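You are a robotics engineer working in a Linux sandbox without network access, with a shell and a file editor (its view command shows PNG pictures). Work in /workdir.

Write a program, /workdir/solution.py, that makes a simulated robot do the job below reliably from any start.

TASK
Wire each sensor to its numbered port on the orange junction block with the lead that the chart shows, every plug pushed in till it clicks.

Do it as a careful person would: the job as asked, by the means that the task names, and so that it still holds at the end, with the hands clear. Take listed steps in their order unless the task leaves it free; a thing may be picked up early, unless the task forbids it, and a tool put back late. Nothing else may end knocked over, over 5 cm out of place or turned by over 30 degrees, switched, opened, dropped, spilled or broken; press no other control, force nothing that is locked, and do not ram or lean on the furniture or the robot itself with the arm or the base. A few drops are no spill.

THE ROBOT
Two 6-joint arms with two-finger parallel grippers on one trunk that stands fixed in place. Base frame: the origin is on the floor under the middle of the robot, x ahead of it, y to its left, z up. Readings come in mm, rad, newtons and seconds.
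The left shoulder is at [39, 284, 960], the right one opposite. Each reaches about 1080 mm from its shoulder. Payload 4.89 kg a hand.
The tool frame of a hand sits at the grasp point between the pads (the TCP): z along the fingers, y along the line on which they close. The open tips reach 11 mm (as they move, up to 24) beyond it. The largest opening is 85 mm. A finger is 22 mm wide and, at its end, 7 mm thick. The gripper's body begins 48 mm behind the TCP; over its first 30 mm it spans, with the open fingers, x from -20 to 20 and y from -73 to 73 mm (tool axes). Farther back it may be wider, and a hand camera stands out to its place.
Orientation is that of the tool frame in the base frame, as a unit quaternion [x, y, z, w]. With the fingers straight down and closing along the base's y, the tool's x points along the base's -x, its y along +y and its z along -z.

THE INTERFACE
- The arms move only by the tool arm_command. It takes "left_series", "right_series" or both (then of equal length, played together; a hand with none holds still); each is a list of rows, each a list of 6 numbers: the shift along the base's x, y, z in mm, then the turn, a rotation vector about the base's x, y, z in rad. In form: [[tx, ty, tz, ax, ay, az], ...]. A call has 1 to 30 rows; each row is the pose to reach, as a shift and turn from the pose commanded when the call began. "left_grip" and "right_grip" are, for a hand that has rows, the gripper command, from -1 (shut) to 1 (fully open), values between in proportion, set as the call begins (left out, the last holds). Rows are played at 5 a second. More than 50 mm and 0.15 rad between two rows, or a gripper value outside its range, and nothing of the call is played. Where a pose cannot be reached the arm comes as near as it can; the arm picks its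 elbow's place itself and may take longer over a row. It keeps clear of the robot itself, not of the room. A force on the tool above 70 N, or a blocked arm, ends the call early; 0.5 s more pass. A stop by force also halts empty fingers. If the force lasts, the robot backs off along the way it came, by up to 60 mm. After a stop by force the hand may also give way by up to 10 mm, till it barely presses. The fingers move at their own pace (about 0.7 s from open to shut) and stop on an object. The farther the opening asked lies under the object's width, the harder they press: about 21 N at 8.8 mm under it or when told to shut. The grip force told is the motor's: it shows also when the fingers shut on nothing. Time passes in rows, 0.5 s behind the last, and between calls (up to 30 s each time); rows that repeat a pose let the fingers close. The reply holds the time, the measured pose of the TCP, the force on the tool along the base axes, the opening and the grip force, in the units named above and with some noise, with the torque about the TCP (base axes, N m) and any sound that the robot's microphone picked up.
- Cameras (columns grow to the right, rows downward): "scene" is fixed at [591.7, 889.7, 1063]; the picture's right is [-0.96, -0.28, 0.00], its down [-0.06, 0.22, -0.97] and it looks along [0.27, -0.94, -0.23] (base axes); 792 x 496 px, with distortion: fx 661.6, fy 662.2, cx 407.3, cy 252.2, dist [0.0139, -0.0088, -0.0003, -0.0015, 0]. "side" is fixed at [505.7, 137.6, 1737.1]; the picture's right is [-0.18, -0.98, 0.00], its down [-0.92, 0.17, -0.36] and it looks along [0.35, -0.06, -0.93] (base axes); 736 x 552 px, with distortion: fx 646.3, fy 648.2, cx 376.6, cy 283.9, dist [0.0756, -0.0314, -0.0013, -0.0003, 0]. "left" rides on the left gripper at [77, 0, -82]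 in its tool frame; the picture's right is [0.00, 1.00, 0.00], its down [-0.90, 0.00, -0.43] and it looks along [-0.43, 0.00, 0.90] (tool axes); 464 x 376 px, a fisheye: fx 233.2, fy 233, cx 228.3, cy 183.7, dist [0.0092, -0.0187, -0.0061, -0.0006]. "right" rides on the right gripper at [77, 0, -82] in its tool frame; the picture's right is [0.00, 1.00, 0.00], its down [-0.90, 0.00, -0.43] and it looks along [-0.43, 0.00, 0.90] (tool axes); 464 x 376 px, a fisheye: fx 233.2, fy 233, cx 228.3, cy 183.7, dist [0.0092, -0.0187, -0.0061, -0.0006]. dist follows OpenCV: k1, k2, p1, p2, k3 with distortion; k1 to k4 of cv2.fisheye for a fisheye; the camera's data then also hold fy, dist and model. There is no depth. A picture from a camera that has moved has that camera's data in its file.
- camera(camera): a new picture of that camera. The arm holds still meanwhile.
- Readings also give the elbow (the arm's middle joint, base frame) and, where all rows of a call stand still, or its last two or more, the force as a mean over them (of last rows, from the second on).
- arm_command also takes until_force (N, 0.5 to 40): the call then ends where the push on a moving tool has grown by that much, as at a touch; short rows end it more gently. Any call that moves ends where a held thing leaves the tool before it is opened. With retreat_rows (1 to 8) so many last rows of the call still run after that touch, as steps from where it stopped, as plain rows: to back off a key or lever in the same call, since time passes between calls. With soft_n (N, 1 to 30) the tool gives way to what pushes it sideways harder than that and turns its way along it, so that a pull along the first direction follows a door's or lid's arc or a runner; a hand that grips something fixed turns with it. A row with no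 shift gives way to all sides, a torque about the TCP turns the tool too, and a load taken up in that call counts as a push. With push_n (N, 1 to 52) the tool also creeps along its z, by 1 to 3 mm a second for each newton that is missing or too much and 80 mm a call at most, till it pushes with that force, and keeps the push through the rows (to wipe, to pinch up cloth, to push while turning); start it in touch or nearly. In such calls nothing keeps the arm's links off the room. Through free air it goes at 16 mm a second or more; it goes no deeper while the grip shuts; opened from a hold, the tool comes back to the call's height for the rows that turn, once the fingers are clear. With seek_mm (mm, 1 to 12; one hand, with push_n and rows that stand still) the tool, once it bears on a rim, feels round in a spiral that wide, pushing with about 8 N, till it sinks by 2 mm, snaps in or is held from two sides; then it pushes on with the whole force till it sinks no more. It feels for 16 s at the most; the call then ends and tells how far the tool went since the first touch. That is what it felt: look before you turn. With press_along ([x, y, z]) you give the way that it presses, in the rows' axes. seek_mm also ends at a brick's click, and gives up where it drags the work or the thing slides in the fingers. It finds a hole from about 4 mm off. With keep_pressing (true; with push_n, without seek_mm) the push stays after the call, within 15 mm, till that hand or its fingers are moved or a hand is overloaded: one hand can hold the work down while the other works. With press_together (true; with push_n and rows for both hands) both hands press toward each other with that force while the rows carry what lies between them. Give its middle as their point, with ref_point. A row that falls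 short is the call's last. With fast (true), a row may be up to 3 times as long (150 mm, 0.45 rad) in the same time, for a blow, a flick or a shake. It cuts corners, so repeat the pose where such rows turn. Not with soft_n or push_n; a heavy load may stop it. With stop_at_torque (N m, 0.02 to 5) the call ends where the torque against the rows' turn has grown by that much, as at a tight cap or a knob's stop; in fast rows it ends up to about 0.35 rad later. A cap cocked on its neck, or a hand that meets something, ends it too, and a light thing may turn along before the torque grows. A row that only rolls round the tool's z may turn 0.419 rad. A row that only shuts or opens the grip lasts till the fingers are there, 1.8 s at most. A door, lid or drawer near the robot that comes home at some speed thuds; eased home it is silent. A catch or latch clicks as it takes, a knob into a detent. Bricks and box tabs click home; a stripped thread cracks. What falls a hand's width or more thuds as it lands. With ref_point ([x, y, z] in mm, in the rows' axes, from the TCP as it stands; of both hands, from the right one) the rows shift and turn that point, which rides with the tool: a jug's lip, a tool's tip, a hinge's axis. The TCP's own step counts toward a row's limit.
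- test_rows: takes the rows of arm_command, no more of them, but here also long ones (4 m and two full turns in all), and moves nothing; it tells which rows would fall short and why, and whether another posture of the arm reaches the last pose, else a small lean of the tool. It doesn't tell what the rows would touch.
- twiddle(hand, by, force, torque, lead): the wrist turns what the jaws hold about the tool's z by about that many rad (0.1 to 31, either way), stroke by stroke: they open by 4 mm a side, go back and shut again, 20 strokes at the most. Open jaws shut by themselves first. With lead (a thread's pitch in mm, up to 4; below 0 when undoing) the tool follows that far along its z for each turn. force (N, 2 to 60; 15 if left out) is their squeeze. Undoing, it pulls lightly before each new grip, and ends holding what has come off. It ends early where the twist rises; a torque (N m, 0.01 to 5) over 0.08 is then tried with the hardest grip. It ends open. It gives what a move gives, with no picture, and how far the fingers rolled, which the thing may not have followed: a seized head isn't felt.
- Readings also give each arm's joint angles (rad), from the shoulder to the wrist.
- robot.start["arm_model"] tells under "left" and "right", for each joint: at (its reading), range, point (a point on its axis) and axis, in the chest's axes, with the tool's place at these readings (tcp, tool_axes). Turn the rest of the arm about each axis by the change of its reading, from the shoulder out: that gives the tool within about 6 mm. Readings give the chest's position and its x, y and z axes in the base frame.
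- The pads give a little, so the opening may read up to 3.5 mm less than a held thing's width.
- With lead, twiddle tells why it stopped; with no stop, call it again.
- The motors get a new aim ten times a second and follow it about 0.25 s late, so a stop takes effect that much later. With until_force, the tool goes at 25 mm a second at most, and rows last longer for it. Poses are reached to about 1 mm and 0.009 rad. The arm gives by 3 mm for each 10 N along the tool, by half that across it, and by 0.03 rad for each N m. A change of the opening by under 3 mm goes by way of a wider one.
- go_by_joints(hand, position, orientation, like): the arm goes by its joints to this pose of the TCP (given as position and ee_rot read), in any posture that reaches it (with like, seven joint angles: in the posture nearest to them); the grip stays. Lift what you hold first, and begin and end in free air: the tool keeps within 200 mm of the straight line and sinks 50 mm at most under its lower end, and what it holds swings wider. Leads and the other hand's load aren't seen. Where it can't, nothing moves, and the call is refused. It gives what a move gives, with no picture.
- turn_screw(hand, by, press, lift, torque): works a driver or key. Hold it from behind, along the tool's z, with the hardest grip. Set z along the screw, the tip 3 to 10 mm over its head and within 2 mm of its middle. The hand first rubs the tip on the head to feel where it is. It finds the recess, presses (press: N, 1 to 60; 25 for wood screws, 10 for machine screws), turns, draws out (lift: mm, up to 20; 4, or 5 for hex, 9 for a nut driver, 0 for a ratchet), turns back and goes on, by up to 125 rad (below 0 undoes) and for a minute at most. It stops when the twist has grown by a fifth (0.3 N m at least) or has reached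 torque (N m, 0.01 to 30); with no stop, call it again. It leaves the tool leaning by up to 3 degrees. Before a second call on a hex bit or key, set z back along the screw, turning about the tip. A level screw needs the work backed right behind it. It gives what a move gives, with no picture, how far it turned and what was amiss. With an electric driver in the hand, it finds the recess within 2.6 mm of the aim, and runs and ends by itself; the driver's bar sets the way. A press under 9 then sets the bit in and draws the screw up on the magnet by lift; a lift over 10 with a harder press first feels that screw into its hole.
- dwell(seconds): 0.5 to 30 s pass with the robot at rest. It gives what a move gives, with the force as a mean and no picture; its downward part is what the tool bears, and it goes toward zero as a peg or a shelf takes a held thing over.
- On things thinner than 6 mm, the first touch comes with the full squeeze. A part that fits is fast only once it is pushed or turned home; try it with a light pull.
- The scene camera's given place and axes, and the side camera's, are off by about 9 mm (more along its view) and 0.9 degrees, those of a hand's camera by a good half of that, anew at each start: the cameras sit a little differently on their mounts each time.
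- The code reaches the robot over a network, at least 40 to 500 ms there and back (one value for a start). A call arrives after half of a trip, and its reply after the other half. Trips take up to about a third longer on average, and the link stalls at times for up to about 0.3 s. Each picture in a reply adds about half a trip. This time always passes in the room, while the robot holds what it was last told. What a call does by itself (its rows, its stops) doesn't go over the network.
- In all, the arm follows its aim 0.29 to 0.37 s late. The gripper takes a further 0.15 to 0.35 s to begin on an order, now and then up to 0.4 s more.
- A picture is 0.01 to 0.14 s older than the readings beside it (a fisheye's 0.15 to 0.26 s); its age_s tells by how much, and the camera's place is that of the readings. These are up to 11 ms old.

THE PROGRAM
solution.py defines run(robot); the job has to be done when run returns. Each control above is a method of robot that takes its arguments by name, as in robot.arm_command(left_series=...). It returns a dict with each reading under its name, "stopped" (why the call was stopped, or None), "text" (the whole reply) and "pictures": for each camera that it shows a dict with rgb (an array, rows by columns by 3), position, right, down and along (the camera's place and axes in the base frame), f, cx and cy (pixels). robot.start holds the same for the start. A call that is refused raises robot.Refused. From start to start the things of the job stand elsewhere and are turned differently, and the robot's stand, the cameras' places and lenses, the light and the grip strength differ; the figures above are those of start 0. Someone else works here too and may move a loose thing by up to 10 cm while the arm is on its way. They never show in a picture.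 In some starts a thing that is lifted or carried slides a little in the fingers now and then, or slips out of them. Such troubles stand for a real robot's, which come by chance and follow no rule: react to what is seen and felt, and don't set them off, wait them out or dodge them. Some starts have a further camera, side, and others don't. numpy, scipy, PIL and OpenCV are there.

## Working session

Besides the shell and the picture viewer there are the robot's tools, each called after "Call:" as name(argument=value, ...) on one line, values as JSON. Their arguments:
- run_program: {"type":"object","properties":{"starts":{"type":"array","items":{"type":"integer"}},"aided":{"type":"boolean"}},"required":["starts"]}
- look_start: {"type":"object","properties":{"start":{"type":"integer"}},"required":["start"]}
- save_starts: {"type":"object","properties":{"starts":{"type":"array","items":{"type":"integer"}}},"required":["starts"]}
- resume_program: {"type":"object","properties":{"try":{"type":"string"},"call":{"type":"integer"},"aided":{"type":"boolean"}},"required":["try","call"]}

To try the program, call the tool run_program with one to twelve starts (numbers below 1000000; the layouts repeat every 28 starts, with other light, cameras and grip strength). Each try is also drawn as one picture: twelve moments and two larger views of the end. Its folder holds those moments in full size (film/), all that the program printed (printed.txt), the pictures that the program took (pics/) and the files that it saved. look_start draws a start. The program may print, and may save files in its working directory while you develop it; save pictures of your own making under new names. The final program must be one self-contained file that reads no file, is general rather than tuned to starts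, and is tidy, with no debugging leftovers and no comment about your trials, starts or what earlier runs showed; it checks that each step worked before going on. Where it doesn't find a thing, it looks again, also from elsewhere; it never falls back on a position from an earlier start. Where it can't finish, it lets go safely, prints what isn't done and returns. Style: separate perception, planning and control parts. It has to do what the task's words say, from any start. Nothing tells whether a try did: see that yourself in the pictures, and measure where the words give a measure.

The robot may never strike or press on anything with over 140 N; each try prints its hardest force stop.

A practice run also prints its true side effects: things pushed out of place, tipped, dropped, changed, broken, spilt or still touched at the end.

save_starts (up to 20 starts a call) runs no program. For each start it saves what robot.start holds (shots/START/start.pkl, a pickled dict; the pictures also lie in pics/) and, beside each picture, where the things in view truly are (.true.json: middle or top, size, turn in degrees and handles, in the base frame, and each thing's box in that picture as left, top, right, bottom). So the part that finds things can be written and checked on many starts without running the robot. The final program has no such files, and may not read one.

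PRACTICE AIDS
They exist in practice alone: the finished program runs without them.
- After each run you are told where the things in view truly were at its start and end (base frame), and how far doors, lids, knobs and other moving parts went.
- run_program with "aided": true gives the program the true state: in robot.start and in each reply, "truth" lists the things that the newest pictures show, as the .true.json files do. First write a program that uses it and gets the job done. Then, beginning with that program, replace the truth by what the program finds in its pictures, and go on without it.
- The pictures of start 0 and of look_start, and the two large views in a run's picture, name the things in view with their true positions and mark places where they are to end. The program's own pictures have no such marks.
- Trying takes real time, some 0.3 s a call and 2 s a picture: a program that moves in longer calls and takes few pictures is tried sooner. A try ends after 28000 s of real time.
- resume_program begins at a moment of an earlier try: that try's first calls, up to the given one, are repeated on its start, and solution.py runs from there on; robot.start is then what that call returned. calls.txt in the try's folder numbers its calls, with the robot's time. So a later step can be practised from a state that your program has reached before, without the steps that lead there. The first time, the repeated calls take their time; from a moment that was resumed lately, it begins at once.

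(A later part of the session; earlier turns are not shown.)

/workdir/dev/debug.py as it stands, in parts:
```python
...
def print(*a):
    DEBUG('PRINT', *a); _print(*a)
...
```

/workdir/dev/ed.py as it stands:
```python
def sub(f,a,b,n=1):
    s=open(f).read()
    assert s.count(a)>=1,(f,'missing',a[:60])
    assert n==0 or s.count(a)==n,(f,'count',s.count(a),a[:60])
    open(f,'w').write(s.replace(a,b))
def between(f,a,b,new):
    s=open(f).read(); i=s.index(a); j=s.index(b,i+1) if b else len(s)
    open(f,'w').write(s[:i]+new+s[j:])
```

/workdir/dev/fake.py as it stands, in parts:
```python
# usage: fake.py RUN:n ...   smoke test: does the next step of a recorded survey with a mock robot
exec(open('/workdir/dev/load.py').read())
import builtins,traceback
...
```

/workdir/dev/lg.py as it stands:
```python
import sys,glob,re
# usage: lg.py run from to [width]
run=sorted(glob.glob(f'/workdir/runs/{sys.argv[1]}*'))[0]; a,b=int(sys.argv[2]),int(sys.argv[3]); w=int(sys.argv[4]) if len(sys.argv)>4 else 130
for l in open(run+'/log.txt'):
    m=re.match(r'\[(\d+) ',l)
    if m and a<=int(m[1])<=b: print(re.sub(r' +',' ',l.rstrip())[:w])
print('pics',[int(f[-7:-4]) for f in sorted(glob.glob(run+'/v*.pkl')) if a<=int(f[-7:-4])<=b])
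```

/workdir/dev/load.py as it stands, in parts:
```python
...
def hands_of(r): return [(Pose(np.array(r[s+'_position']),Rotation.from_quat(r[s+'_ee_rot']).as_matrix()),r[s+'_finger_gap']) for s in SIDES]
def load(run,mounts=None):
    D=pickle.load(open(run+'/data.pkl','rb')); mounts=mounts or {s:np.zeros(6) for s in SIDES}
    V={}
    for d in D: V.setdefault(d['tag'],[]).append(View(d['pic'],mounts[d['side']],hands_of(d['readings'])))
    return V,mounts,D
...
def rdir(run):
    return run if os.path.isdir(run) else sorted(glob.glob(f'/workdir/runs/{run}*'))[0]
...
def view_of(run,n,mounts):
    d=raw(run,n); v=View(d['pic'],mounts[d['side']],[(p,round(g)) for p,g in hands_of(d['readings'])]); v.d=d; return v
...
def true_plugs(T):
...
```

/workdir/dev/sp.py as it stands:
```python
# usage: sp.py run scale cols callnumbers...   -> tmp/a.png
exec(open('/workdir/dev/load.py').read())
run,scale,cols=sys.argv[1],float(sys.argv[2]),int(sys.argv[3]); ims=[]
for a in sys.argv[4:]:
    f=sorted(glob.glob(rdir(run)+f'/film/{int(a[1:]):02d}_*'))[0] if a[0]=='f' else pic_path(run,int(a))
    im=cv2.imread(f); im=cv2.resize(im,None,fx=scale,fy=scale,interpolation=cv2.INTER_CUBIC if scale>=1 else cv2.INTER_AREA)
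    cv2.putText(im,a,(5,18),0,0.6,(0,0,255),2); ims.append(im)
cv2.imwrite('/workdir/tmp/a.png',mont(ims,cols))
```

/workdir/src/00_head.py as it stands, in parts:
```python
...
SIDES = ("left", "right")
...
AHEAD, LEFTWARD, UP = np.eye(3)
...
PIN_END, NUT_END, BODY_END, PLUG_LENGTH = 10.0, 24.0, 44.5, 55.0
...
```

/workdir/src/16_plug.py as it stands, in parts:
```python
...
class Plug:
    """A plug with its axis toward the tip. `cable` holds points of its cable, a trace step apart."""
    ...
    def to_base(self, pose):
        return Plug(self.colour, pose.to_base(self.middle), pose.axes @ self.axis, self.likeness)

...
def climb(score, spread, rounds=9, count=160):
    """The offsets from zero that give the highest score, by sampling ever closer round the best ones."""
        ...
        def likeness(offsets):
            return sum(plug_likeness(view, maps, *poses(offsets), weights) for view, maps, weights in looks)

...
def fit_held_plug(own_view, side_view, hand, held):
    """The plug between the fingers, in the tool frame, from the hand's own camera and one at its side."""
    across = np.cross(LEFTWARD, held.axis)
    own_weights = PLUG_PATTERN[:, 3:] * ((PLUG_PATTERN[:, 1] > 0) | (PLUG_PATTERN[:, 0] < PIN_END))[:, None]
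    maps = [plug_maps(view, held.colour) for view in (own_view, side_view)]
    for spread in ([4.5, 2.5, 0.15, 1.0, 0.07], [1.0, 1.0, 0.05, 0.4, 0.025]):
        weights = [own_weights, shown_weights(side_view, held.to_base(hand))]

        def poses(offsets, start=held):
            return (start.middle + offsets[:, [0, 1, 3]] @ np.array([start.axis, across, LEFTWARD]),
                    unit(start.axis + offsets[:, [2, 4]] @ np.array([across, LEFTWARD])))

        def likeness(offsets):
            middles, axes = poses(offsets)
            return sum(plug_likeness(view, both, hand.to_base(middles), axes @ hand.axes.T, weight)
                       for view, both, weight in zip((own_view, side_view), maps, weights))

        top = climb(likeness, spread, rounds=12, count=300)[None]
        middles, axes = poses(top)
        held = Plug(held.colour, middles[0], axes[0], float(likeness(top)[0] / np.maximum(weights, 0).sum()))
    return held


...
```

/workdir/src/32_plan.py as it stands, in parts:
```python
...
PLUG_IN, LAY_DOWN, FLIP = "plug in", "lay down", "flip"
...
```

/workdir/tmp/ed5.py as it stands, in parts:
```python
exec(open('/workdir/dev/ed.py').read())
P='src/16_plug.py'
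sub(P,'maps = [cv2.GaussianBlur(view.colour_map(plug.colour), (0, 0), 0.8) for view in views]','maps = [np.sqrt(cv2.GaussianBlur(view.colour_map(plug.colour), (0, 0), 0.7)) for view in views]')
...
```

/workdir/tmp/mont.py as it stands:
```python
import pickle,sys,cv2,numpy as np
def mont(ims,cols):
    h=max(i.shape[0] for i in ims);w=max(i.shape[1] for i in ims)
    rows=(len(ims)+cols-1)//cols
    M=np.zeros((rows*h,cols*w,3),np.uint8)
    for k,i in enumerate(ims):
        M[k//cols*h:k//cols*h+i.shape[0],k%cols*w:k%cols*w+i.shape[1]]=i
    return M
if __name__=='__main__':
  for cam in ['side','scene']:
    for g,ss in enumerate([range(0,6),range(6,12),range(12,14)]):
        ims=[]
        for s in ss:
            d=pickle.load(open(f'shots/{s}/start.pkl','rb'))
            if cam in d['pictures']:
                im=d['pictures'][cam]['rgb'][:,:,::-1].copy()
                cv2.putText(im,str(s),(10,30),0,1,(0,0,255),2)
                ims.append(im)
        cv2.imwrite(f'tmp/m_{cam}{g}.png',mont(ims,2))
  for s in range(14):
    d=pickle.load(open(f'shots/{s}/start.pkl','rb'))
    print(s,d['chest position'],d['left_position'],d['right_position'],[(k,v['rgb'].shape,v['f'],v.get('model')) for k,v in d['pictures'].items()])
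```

Call:
run_program(starts=[0,1], aided=true)

```text
start 0: the program ran to its end; ended at 764 s after 264 calls; force stops 0; side effects: wiring black lead is still touched; picture: runs/011_start0/film.png
truly, at the start (base frame, mm): yellow lead middle [986.0, 301.0, 743.0]; yellow plug middle [974.0, 156.0, 747.0], turned -178.0 degrees; yellow plug middle [1019.0, 160.0, 747.0], turned -177.0 degrees; green lead middle [868.0, -322.0, 743.0]; green plug middle [879.0, -177.0, 747.0], turned 165.0 degrees; green plug middle [923.0, -187.0, 747.0], turned 165.0 degrees; black lead middle [922.0, 400.0, 743.0]; black plug middle [913.0, 256.0, 747.0], turned -177.0 degrees; black plug middle [957.0, 260.0, 747.0], turned -176.0 degrees; blue lead middle [921.0, -10.0, 743.0]; blue plug middle [873.0, 127.0, 747.0], turned -172.0 degrees; blue plug middle [918.0, 135.0, 747.0], turned -172.0 degrees; purple lead middle [1012.0, -200.0, 743.0]; purple plug middle [974.0, -64.0, 747.0], turned -172.0 degrees; purple plug middle [1012.0, -54.0, 747.0], turned -168.0 degrees
truly, at the end (base frame, mm): yellow lead middle [986.0, 301.0, 743.0]; yellow plug middle [974.0, 156.0, 747.0], turned -178.0 degrees; yellow plug middle [1019.0, 160.0, 747.0], turned -179.0 degrees; green lead middle [868.0, -322.0, 743.0]; green plug middle [879.0, -177.0, 747.0], turned 165.0 degrees; green plug middle [923.0, -187.0, 747.0], turned 165.0 degrees; black lead middle [853.0, 150.0, 914.0]; black plug middle [801.0, 178.0, 799.0], turned 179.0 degrees; black plug middle [871.0, 190.0, 776.0], turned -66.0 degrees; blue lead middle [870.0, -86.0, 901.0]; blue plug middle [800.0, -160.0, 797.0], turned 1.0 degrees; blue plug middle [800.0, -20.0, 797.0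], turned -47.0 degrees; purple lead middle [1012.0, -200.0, 743.0]; purple plug middle [974.0, -64.0, 747.0], turned -171.0 degrees; purple plug middle [1012.0, -54.0, 747.0], turned -168.0 degrees; wiring chart middle [1183.0, -47.0, 873.0], turned -102.0 degrees
Trying again: the left hand was held up: stopped in row 18 (left hand): the force on the tool changed by as much as was asked; the commanded pose now lies on the row's line, as far along as the tool got.
Giving up: a cable clings to the left hand.
Not wired: ['purple', 'black', 'green', 'yellow']

start 1: the program ran to its end; ended at 1219 s after 470 calls; force stops 0; side effects: none; picture: runs/011_start1/film.png
truly, at the start (base frame, mm): yellow lead middle [998.0, 370.0, 743.0]; yellow plug middle [914.0, 252.0, 747.0], turned 152.0 degrees; yellow plug middle [954.0, 232.0, 747.0], turned 152.0 degrees; green lead middle [807.0, -297.0, 743.0]; green plug middle [830.0, -152.0, 747.0], turned 79.0 degrees; green plug middle [871.0, -170.0, 747.0], turned 153.0 degrees; black lead middle [849.0, 452.0, 743.0]; black plug middle [812.0, 312.0, 747.0], turned 173.0 degrees; black plug middle [857.0, 308.0, 747.0], turned 172.0 degrees; blue lead middle [856.0, -62.0, 743.0]; blue plug middle [817.0, 56.0, 747.0], turned -178.0 degrees; blue plug middle [862.0, 59.0, 747.0], turned -179.0 degrees; purple lead middle [928.0, -283.0, 743.0]; purple plug middle [931.0, -138.0, 747.0], turned 168.0 degrees; purple plug middle [975.0, -145.0, 747.0], turned 168.0 degrees
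truly, at the end (base frame, mm): yellow lead middle [821.0, 251.0, 807.0]; yellow plug middle [750.0, 320.0, 797.0], turned -179.0 degrees; yellow plug middle [750.0, 140.0, 797.0], turned -135.0 degrees; green lead middle [795.0, 178.0, 814.0]; green plug middle [750.0, 60.0, 797.0], turned 15.0 degrees; green plug middle [750.0, 255.0, 797.0], turned -45.0 degrees; black lead middle [697.0, 16.0, 827.0]; black plug middle [750.0, 180.0, 797.0], turned 180.0 degrees; black plug middle [750.0, -95.0, 797.0], turned -89.0 degrees; blue lead middle [670.0, -90.0, 819.0]; blue plug middle [749.0, -160.0, 797.0], turned 1.0 degrees; blue plug middle [749.0, -21.0, 798.0], turned -18.0 degrees; purple lead middle [808.0, -69.0, 855.0]; purple plug middle [750.0, -225.0, 797.0], turned 0.0 degrees; purple plug middle [750.0, 100.0, 797.0], turned -45.0 degrees; wiring chart middle [1113.0, -17.0, 873.0], turned -87.0 degrees
Not wired: []
```

```bash
cd /workdir; cat > dev/sum.py <<'E'
import sys,glob,re
# usage: sum.py run-prefix : one line per step
for run in sorted(glob.glob(f'/workdir/runs/{sys.argv[1]}*'),key=lambda r:int(r.split('start')[-1])):
    print('==',run.split('/')[-1]); line=''
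    for l in open(run+'/log.txt'):
        m=re.match(r'\[(\d+) \d+s\] (.*)',re.sub(r' +',' ',l.rstrip()))
        if not m: continue
        n,t=m[1],m[2]
        if t.startswith('STEP'):
            if line: print(line)
            w=t.split(); line=f"{n} {w[1][0]} {w[2]} {w[3]} "+re.sub(r'.* (IN|DOWN|FLIP|AGAIN) (-?\d*) ?cost (\S+) at (\d+) open \d+ pitch (\d+) yaw (\d+).*',r'\2 c\3@\4 p\5 y\6',t)
        elif t.startswith('TUG'): line+=f" TUG{n}"+re.sub(r'\.\d+','',re.findall(r'\[[^\]]*\]',t)[0]).replace('[ ','[').replace(' ',',')+('short' if 'short' in t else '')
        elif t.startswith('heard'): line+=' ok' if t=='heard snap' else f' {t[6:].upper()}{n}'
        elif t.startswith('PRINT'): line+=f" <{n} {t[6:].replace('Trying again: the ','')[:42]}>"
        elif 'MOVED' in t: line+=' moved'
        elif t.startswith('seek'): line+=' seek'
        elif t.startswith('lay '): line+=' '+t.split()[1][3:-4]
        elif t.startswith('NOTE'): line+=' '+t[5:]
        elif t.startswith('real'): line+=' '+t
    print(line)
E
python3 dev/sum.py 011; python3 dev/cloud.py $(ls runs/011_start0/s*.pkl | sed 's/.*\/s0*\([0-9]*\).pkl/011_start0:\1/' | tail -n +2)
```

```text
== 011_start0
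27 r blu(-48,73,0;101)0.77 PLUG 240 c2.2@33 p55 y6 ok
68 r blu(-54,122,0;91)0.74 PLUG 100 c1.0@33 p45 y11 ok
108 r blu(100,-0,50;-180)0.00 FLIP  c2.9@279 p106 y0
137 l bla(-177,112,0;-85)0.80 PLUG -100 c0.0@33 p45 y0 seek ok
179 l bla(-157,57,0;82)0.72 PLUG 175 c3.5@29 p64 y0 TUG195[0,1,-1.,] TUG197[-0,0,-1] TUG199[-0,1.,-1] (20,145,0;-50) <207 left hand was held up: stopped in row 18 (> TUG211[-0,0,-2] TUG217[-2.,2,-2] TUG231[-1,0,-1] TUG245[-1,0,-1] TUG252[-0,0,-1] TUG261[-0,0,-0] <264 Giving up: a cable clings to the left hand> real 1191 cpu 44 <264 Not wired: ['purple', 'black', 'green', 'y>
== 011_start1
27 r blu(24,67,0;94)0.70 PLUG 240 c2.3@33 p45 y11 ok
70 r blu(22,113,0;88)0.82 PLUG 100 c0.0@33 p45 y0 ok
110 r blu(240,0,50;-180)0.00 FLIP  c1.5@295 p89 y0
137 l bla(-233,62,0;-95)0.80 PLUG -100 c1.0@33 p45 y0 ok seek
178 l bla(-181,57,0;95)0.73 PLUG 175 c2.7@33 p55 y0 ok
221 l yel(-172,164,0;-116)0.74 PLUG -240 c1.0@33 p45 y11 ok
260 l yel(-104,221,0;-72)0.72 PLUG -60 c0.0@33 p45 y0 ok
302 r gre(232,79,0;66)0.74 PLUG 20 c1.5@33 p45 y11 ok
344 l gre(121,71,0;-90)0.72 PLUG -175 c1.9@33 p45 y11 ok
387 r pur(218,181,0;81)0.76 PLUG 305 c0.0@33 p45 y0 ok
427 r pur(159,249,0;64)0.71 PLUG -20 c1.4@33 p45 y0 ok real 1688 cpu 86 <470 Not wired: []>
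```

View /workdir/tmp/a.png

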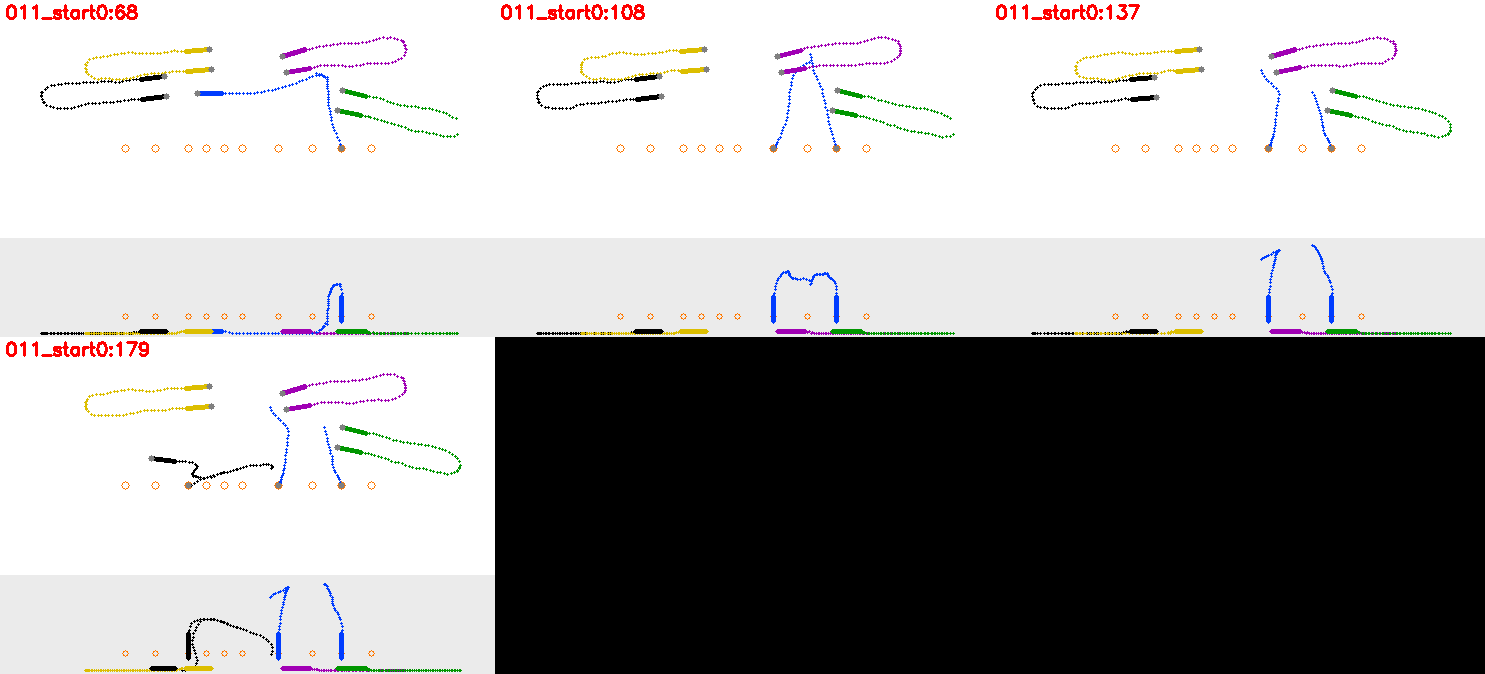

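```bash
cd /workdir && grep -h "real " runs/009_start*/log.txt runs/007*/log.txt; python3 dev/lg.py 011_start0 108 264 10 | tail -1; python3 dev/sp.py 011_start0 0.8 4 153 154 174 178 212 213 218 219; python3 dev/lg.py 011_start0 137 170 120
```

```text
[606 1474s] real 2203 cpu 554
[681 1551s] real 2305 cpu 567
[568 1494s] real 2105 cpu 375
[380 855s] real 1225 cpu 142
[396 861s] real 1393 cpu 157
[321 714s] real 719 cpu 74
pics [108, 130, 131, 133, 134, 136, 137, 141, 143, 155, 156, 172, 173, 175, 176, 178, 179, 183, 185, 212, 213, 218, 219, 232, 233, 246, 247, 253, 254, 262, 263]
[137 341s] survey 6 pur(143,174,0;101)0.69 pur(133,212,0;104)0.64 bla(-177,112,0;-85)0.80 bla(-181,156,0;-84)0.74 gre(25
[137 341s] STEP left bla(-177,112,0;-85)0.80 PLUG IN -100 cost 0.0 at 33 open 26 pitch 45 yaw 0 roll 0
[141 356s] close 0.91 bla(-177,112,0;-85)0.84 err [-0.8 -0.3 0.7] tilt 90/90 ang 1
[143 360s] close 0.86 bla(-177,112,0;-85)0.84 err [-0.8 -0.1 0.7] tilt 90/90 ang 1
[144 362s] grip cost 0.0 at 33 open 26 pitch 45 yaw 0 roll 0
[145 364s] landed [0.4 0.46 0.18] [ 0.4 -0.1 0.2]
[146 366s] gap 14.5 20.7 [-0.02 0.11 0.21]
[156 404s] held 0.63 dtip [ 6.16 -0.03 0.32] dang 6.9 prior err [-0.8 -0.2 -0.2] tilt 0/1 ang 0 seen err [ 2. -0.1 -0.1]
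[158 408s] low [ 0.04 -0.56 2.34] [-0.2 -0.8 -0.1]
[160 411s] touch [ 0.04 0.4 -1.19] [ 0.3 -0.5 1. ]
[161 414s] push 1.43 [-1.26 0.62 12.15] []
[162 425s] seek [-4.4, -1.0, -8.3] 9.32 []
[163 425s] heard snap
[163 427s] push 21 12.71 [-1.28 1.77 14.82] ['snap']
pics [137, 141, 143, 155, 156]Traceback (most recent call last):
  File "/workdir/dev/sp.py", line 5, in <module>
    f=sorted(glob.glob(rdir(run)+f'/film/{int(a[1:]):02d}_*'))[0] if a[0]=='f' else pic_path(run,int(a))
                                                                                    ~~~~~~~~^^^^^^^^^^^^
  File "<string>", line 23, in pic_path
ValueError: 153 is not in list
```

```bash
cd /workdir && python3 dev/sp.py 011_start0 0.8 4 155 156 172 183 212 218 246 262
```

```text
(no output)
```

View /workdir/tmp/a.png

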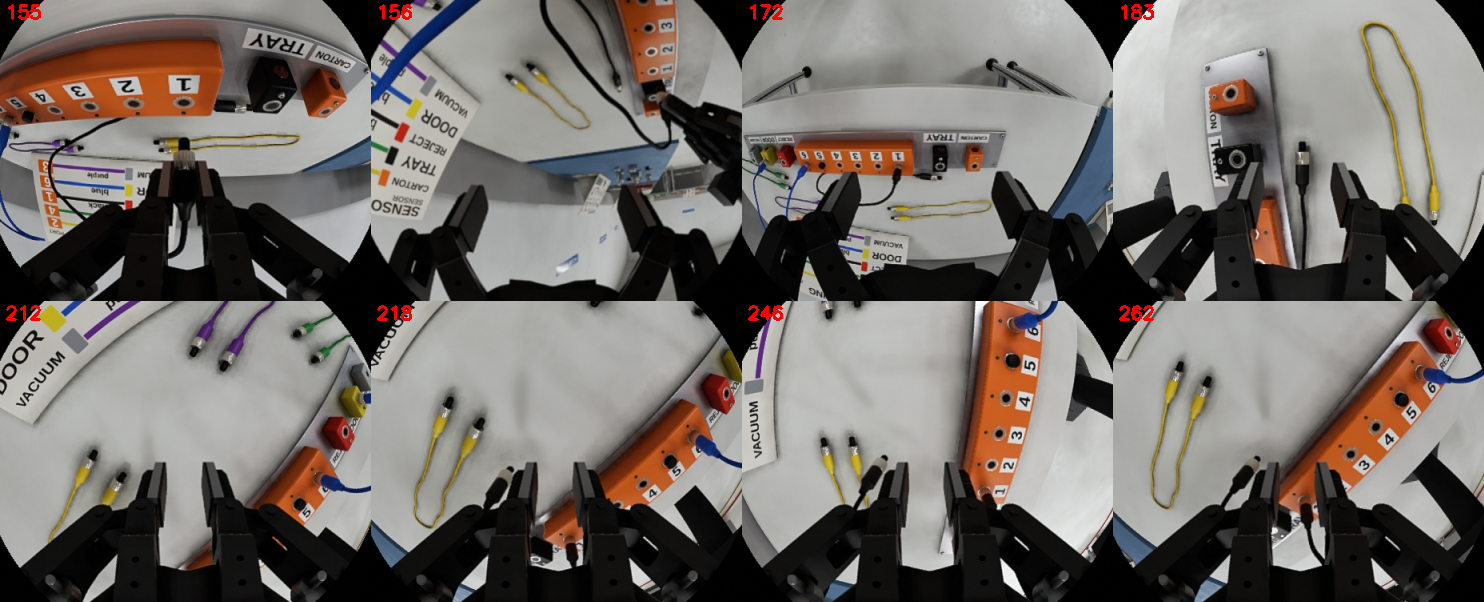

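View /workdir/runs/011_start0/film.png

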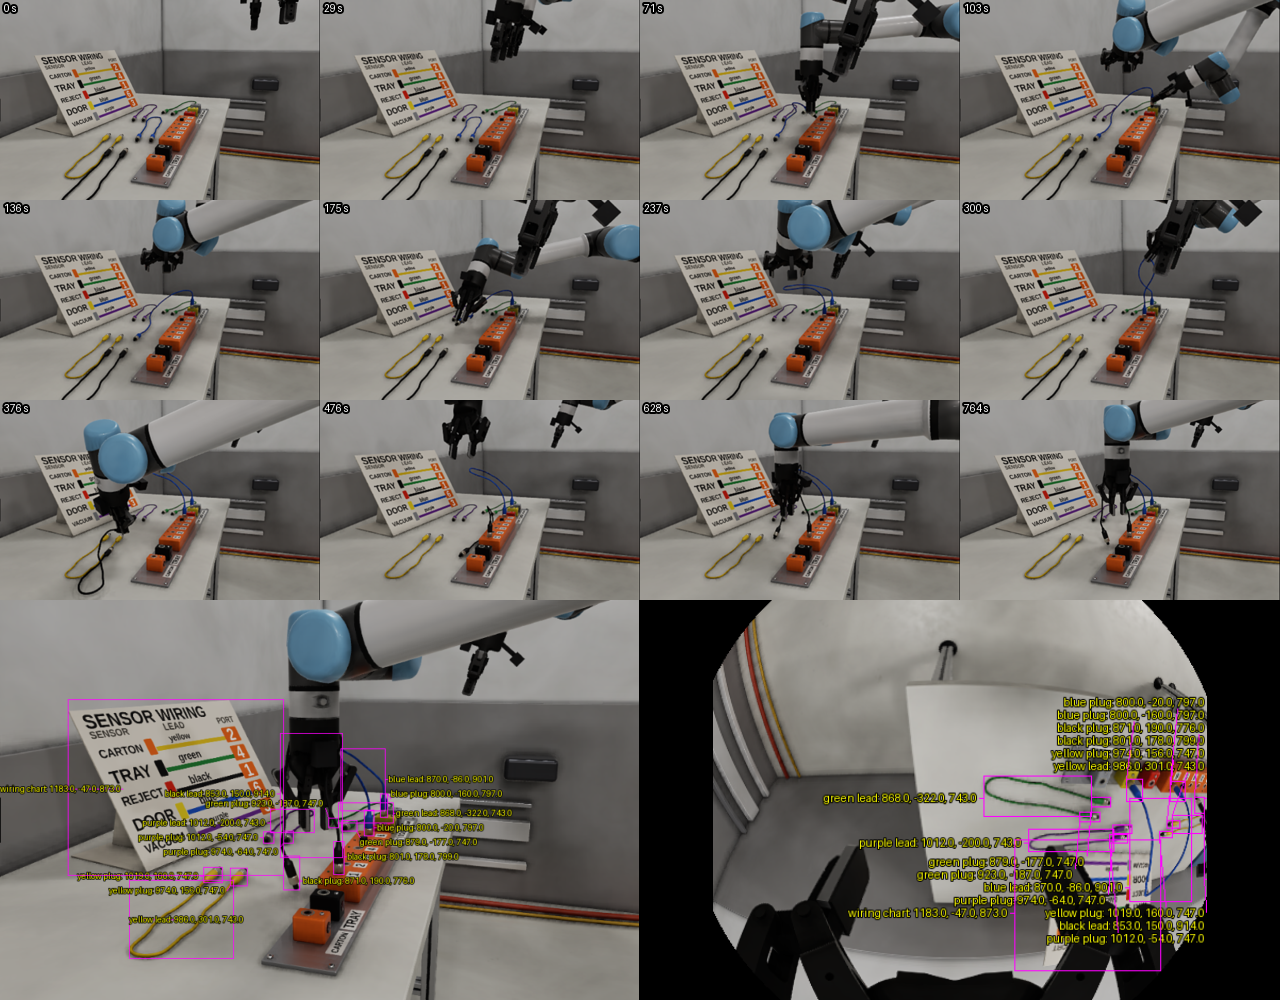

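```bash
cd /workdir && python3 - <<'E'
exec(open('dev/load.py').read())
r=rdir('011_start0'); ims=[]
for k in (9,10,11):
    im=cv2.imread(sorted(glob.glob(r+f'/film/{k:02d}_*'))[0]); h,w=im.shape[:2]
    ims.append(cv2.resize(im[int(.27*h):int(.85*h),int(.36*w):int(.68*w)],(420,476),interpolation=cv2.INTER_CUBIC))
cv2.imwrite('tmp/a.png',np.clip((mont(ims,3)/255.)**.6*255,0,255).astype(np.uint8))
E
python3 dev/lg.py 011_start0 108 130 120;  python3 dev/lg.py 011_start0 183 207 400 | sed 's/stopped in row.*tool got//' | cut -c1-130
```

```text
[108 253s] survey 6 pur(144,173,0;101)0.65 pur(134,212,0;105)0.61 bla(-177,112,0;-85)0.80 bla(-181,156,0;-84)0.72 gre(25
[108 253s] STEP right blu(100,-0,50;-180)0.00 FLIP cost 2.9 at 279 open 26 pitch 106 yaw 0 roll 17
[113 272s] grip cost 2.9 at 279 open 26 pitch 106 yaw 0 roll 17
[114 274s] landed [ 0.29 0.78 -0.46] [ 0.6 -0.3 -0.8]
[115 276s] gap 3.4 21.0 [0.12 0.07 0.2 ]
pics [108, 130]
[183 478s] close 0.88 bla(-157,57,0;82)0.77 err [-0.4 -1. 0.7] tilt 90/90 ang 1
[185 483s] close 0.75 bla(-157,57,0;82)0.76 err [-0.2 -1. 0.7] tilt 90/90 ang 0
[186 484s] grip cost 3.5 at 29 open 26 pitch 64 yaw 0 roll -5
[187 487s] landed [0.62 0.44 0.27] [-0.3 -0.4 -0.1]
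[188 489s] gap 14.9 20.8 [ 0.04 0. -0.1 ]
[195 523s] TUG  [ 0.1 1.9 -1. ] [988. -13.1 959.4]
[197 529s] TUG  [-0.3 0.9 -1.5] [992.7 18.8 978.5]
[199 536s] TUG  [-0.7 1. -1.2] [992.4 30.3 983. ]
[200 538s] lay bla(20,145,0;-50)0.00 err [ 145.8 -120.4 -49.3] tilt 90/3 ang 90
[207 565s] PRINT Trying again: the left hand was held up: .
pics [183, 185]
```

View /workdir/tmp/a.png

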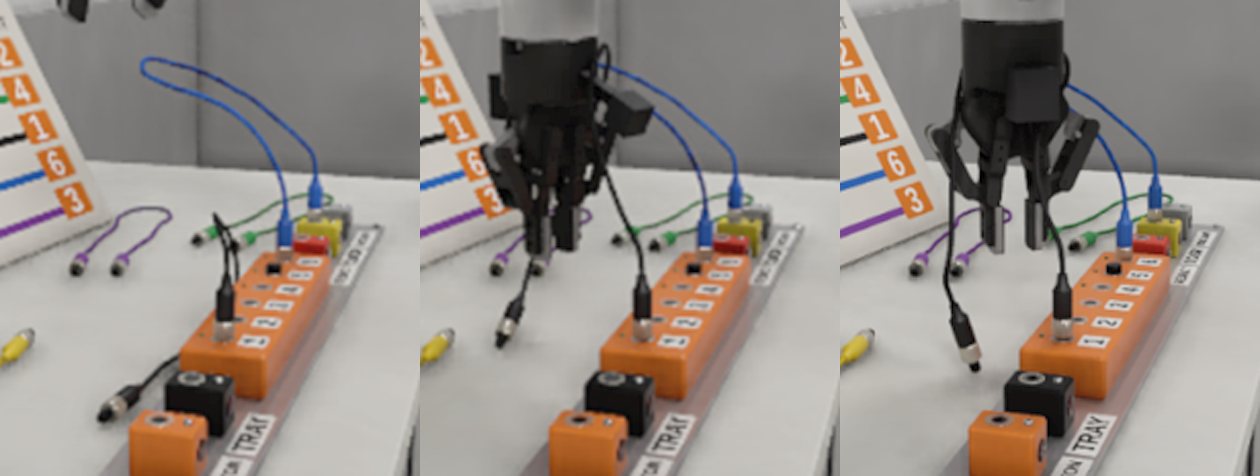

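```bash
cd /workdir && python3 dev/sp.py 011_start0 0.7 4 130 131 133 134 && cp tmp/a.png tmp/b.png && python3 dev/cloud.py 011_start1:{110,137,178,221,260,302,344,387,470} && python3 -c "
import cv2,numpy as np
a,b=cv2.imread('/workdir/tmp/a.png'),cv2.imread('/workdir/tmp/b.png'); b=np.pad(b,((0,0),(0,a.shape[1]-b.shape[1]),(0,0))); cv2.imwrite('/workdir/tmp/a.png',np.vstack([b,a]))"
```

```text
(no output)
```

View /workdir/tmp/a.png

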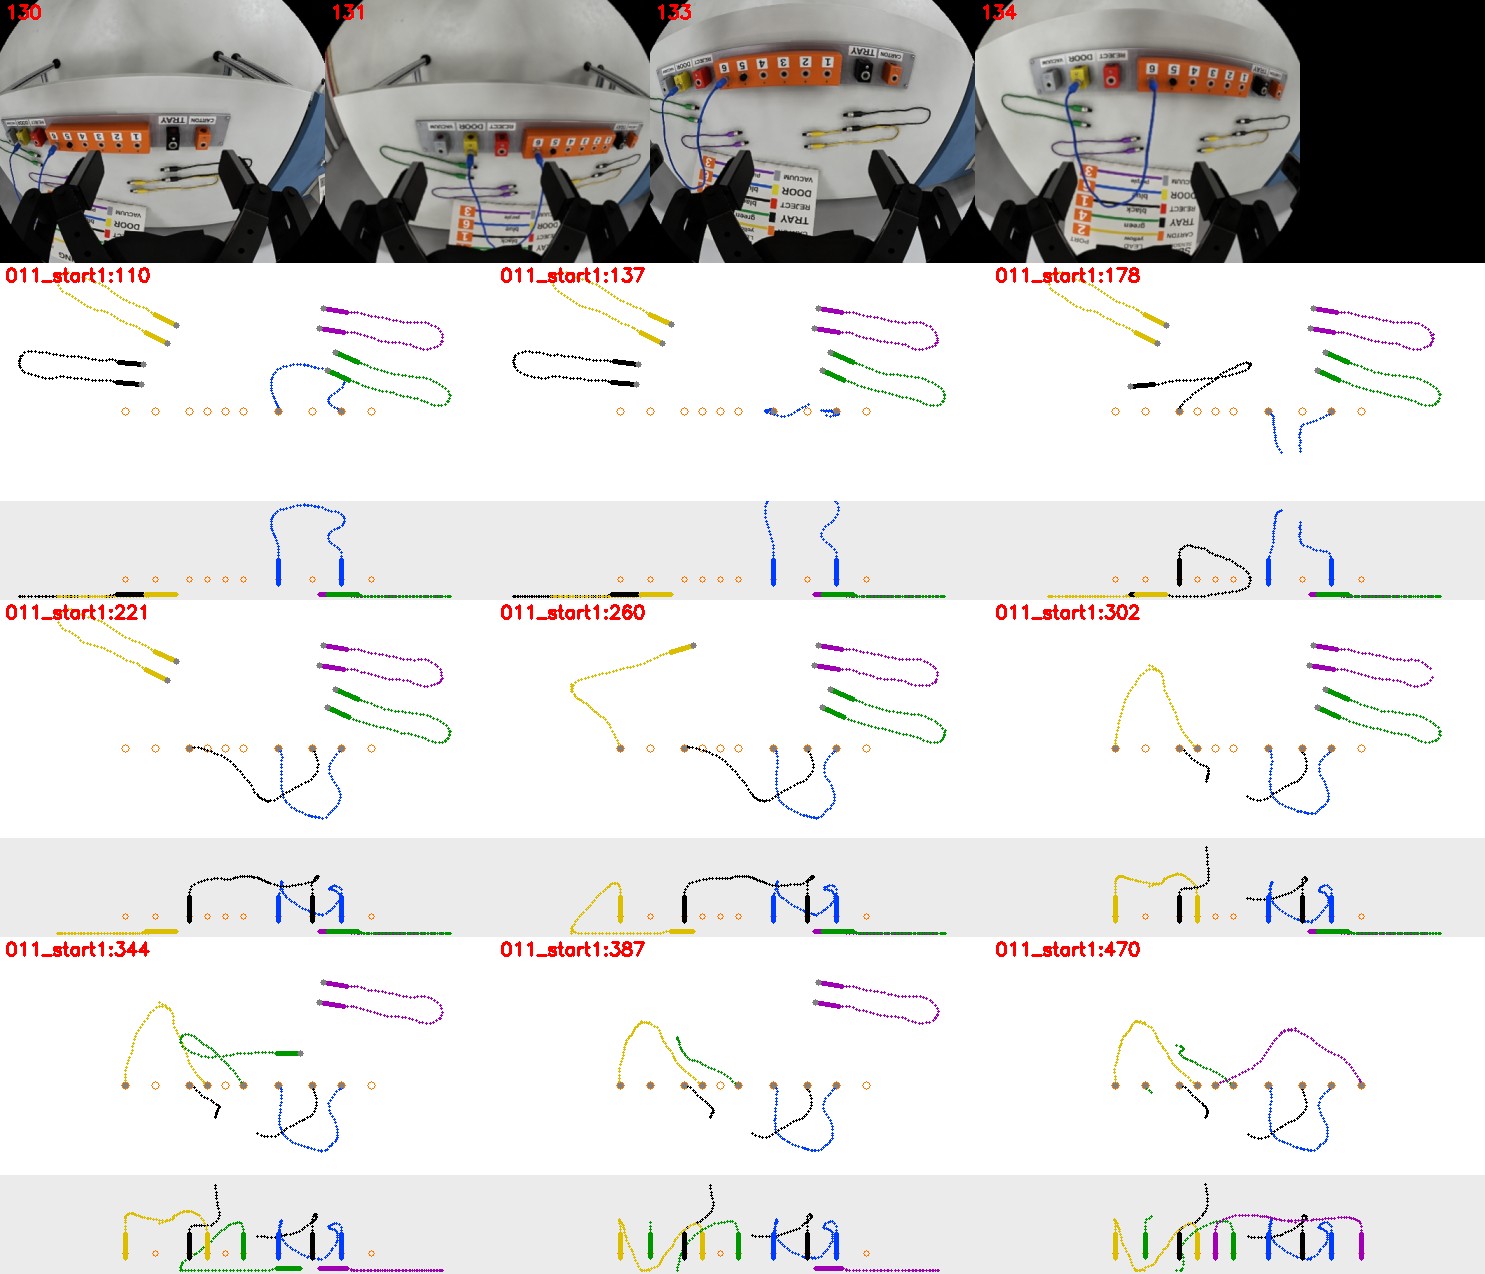

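```bash
cd /workdir && python3 - <<'E'
exec(open('/workdir/dev/ed.py').read())
f='src/16_plug.py'
sub(f,'''    across = np.cross(LEFTWARD, held.axis)
''','''    across, expected_tip = np.cross(LEFTWARD, held.axis), held.tip
''')
sub(f,'''        top = climb(likeness, spread, rounds=12, count=300)[None]
''','''        def score(offsets):
            middles, axes = poses(offsets)
            slips = np.linalg.norm(middles + PLUG_LENGTH / 2 * axes - expected_tip, axis=1)
            return likeness(offsets) - PRIOR * np.clip(slips - 1, 0, 6)

        top = climb(score, spread, rounds=12, count=300)[None]
''')
E
cat > tmp/t8.py <<'E'
exec(open('/workdir/dev/load.py').read())
C=[]
for run in sum((glob.glob(f'/workdir/runs/{p}*') for p in sys.argv[1].split(',')),[]):
    for f in sorted(glob.glob(run+'/h[0-9]*.pkl')):
        H=pickle.load(open(f,'rb')); V=[view_of(run,k,H['mounts']) for k in H['pics']]; hand=hands_of(V[0].d['readings'])[SIDES.index(H['side'])][0]; held=Plug(*H['held']); P=held.to_base(hand)
        T=[t for t in true_plugs((V[0].d['truth'] or [])+(V[1].d['truth'] or [])) if t[0]==held.colour and t[2] is not None and np.linalg.norm(t[1]-P.middle)<20]
        if T: C.append((f[14:],V,hand,held,T[0][1]+27.5*T[0][2]))
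E0=np.array([np.linalg.norm((c[3].to_base(c[2]).tip-c[4])[:2]) for c in C]); print(len(C),'prior only',np.sort(E0)[-8:],E0.mean())
for PRIOR in map(float,sys.argv[2:]):
    E=np.array([np.linalg.norm((fit_held_plug(*V,hand,held).to_base(hand).tip-tip)[:2]) for _,V,hand,held,tip in C])
    print(PRIOR,E.mean(),[(C[i][0],C[i][3].colour,round(float(E[i]),1),round(float(E0[i]),1)) for i in np.argsort(-E)[:5]])
E
python3 tmp/t8.py 009,011 0 0.02 0.04
```

```text
48 prior only [2.23 2.33 2.43 2.64 3.02 3.2  3.21 5.88] 1.3127671900321618
0.0 1.1888359513580566 [('011_start0/h156.pkl', 'black', 5.3, 0.9), ('011_start1/h156.pkl', 'black', 3.3, 1.3), ('009_start1/h284.pkl', 'yellow', 3.1, 1.2), ('009_start5/h234.pkl', 'black', 2.8, 1.0), ('009_start4/h184.pkl', 'green', 2.3, 1.0)]
0.02 1.000822435290167 [('009_start1/h284.pkl', 'yellow', 2.4, 1.2), ('009_start4/h184.pkl', 'green', 2.2, 1.0), ('009_start1/h247.pkl', 'yellow', 2.1, 2.4), ('011_start1/h156.pkl', 'black', 1.9, 1.3), ('011_start0/h047.pkl', 'blue', 1.6, 2.3)]
0.04 1.0016406213051448 [('009_start1/h284.pkl', 'yellow', 2.4, 1.2), ('009_start1/h247.pkl', 'yellow', 2.1, 2.4), ('009_start4/h184.pkl', 'green', 1.7, 1.0), ('011_start0/h047.pkl', 'blue', 1.6, 2.3), ('009_start1/h040.pkl', 'green', 1.6, 3.2)]
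```

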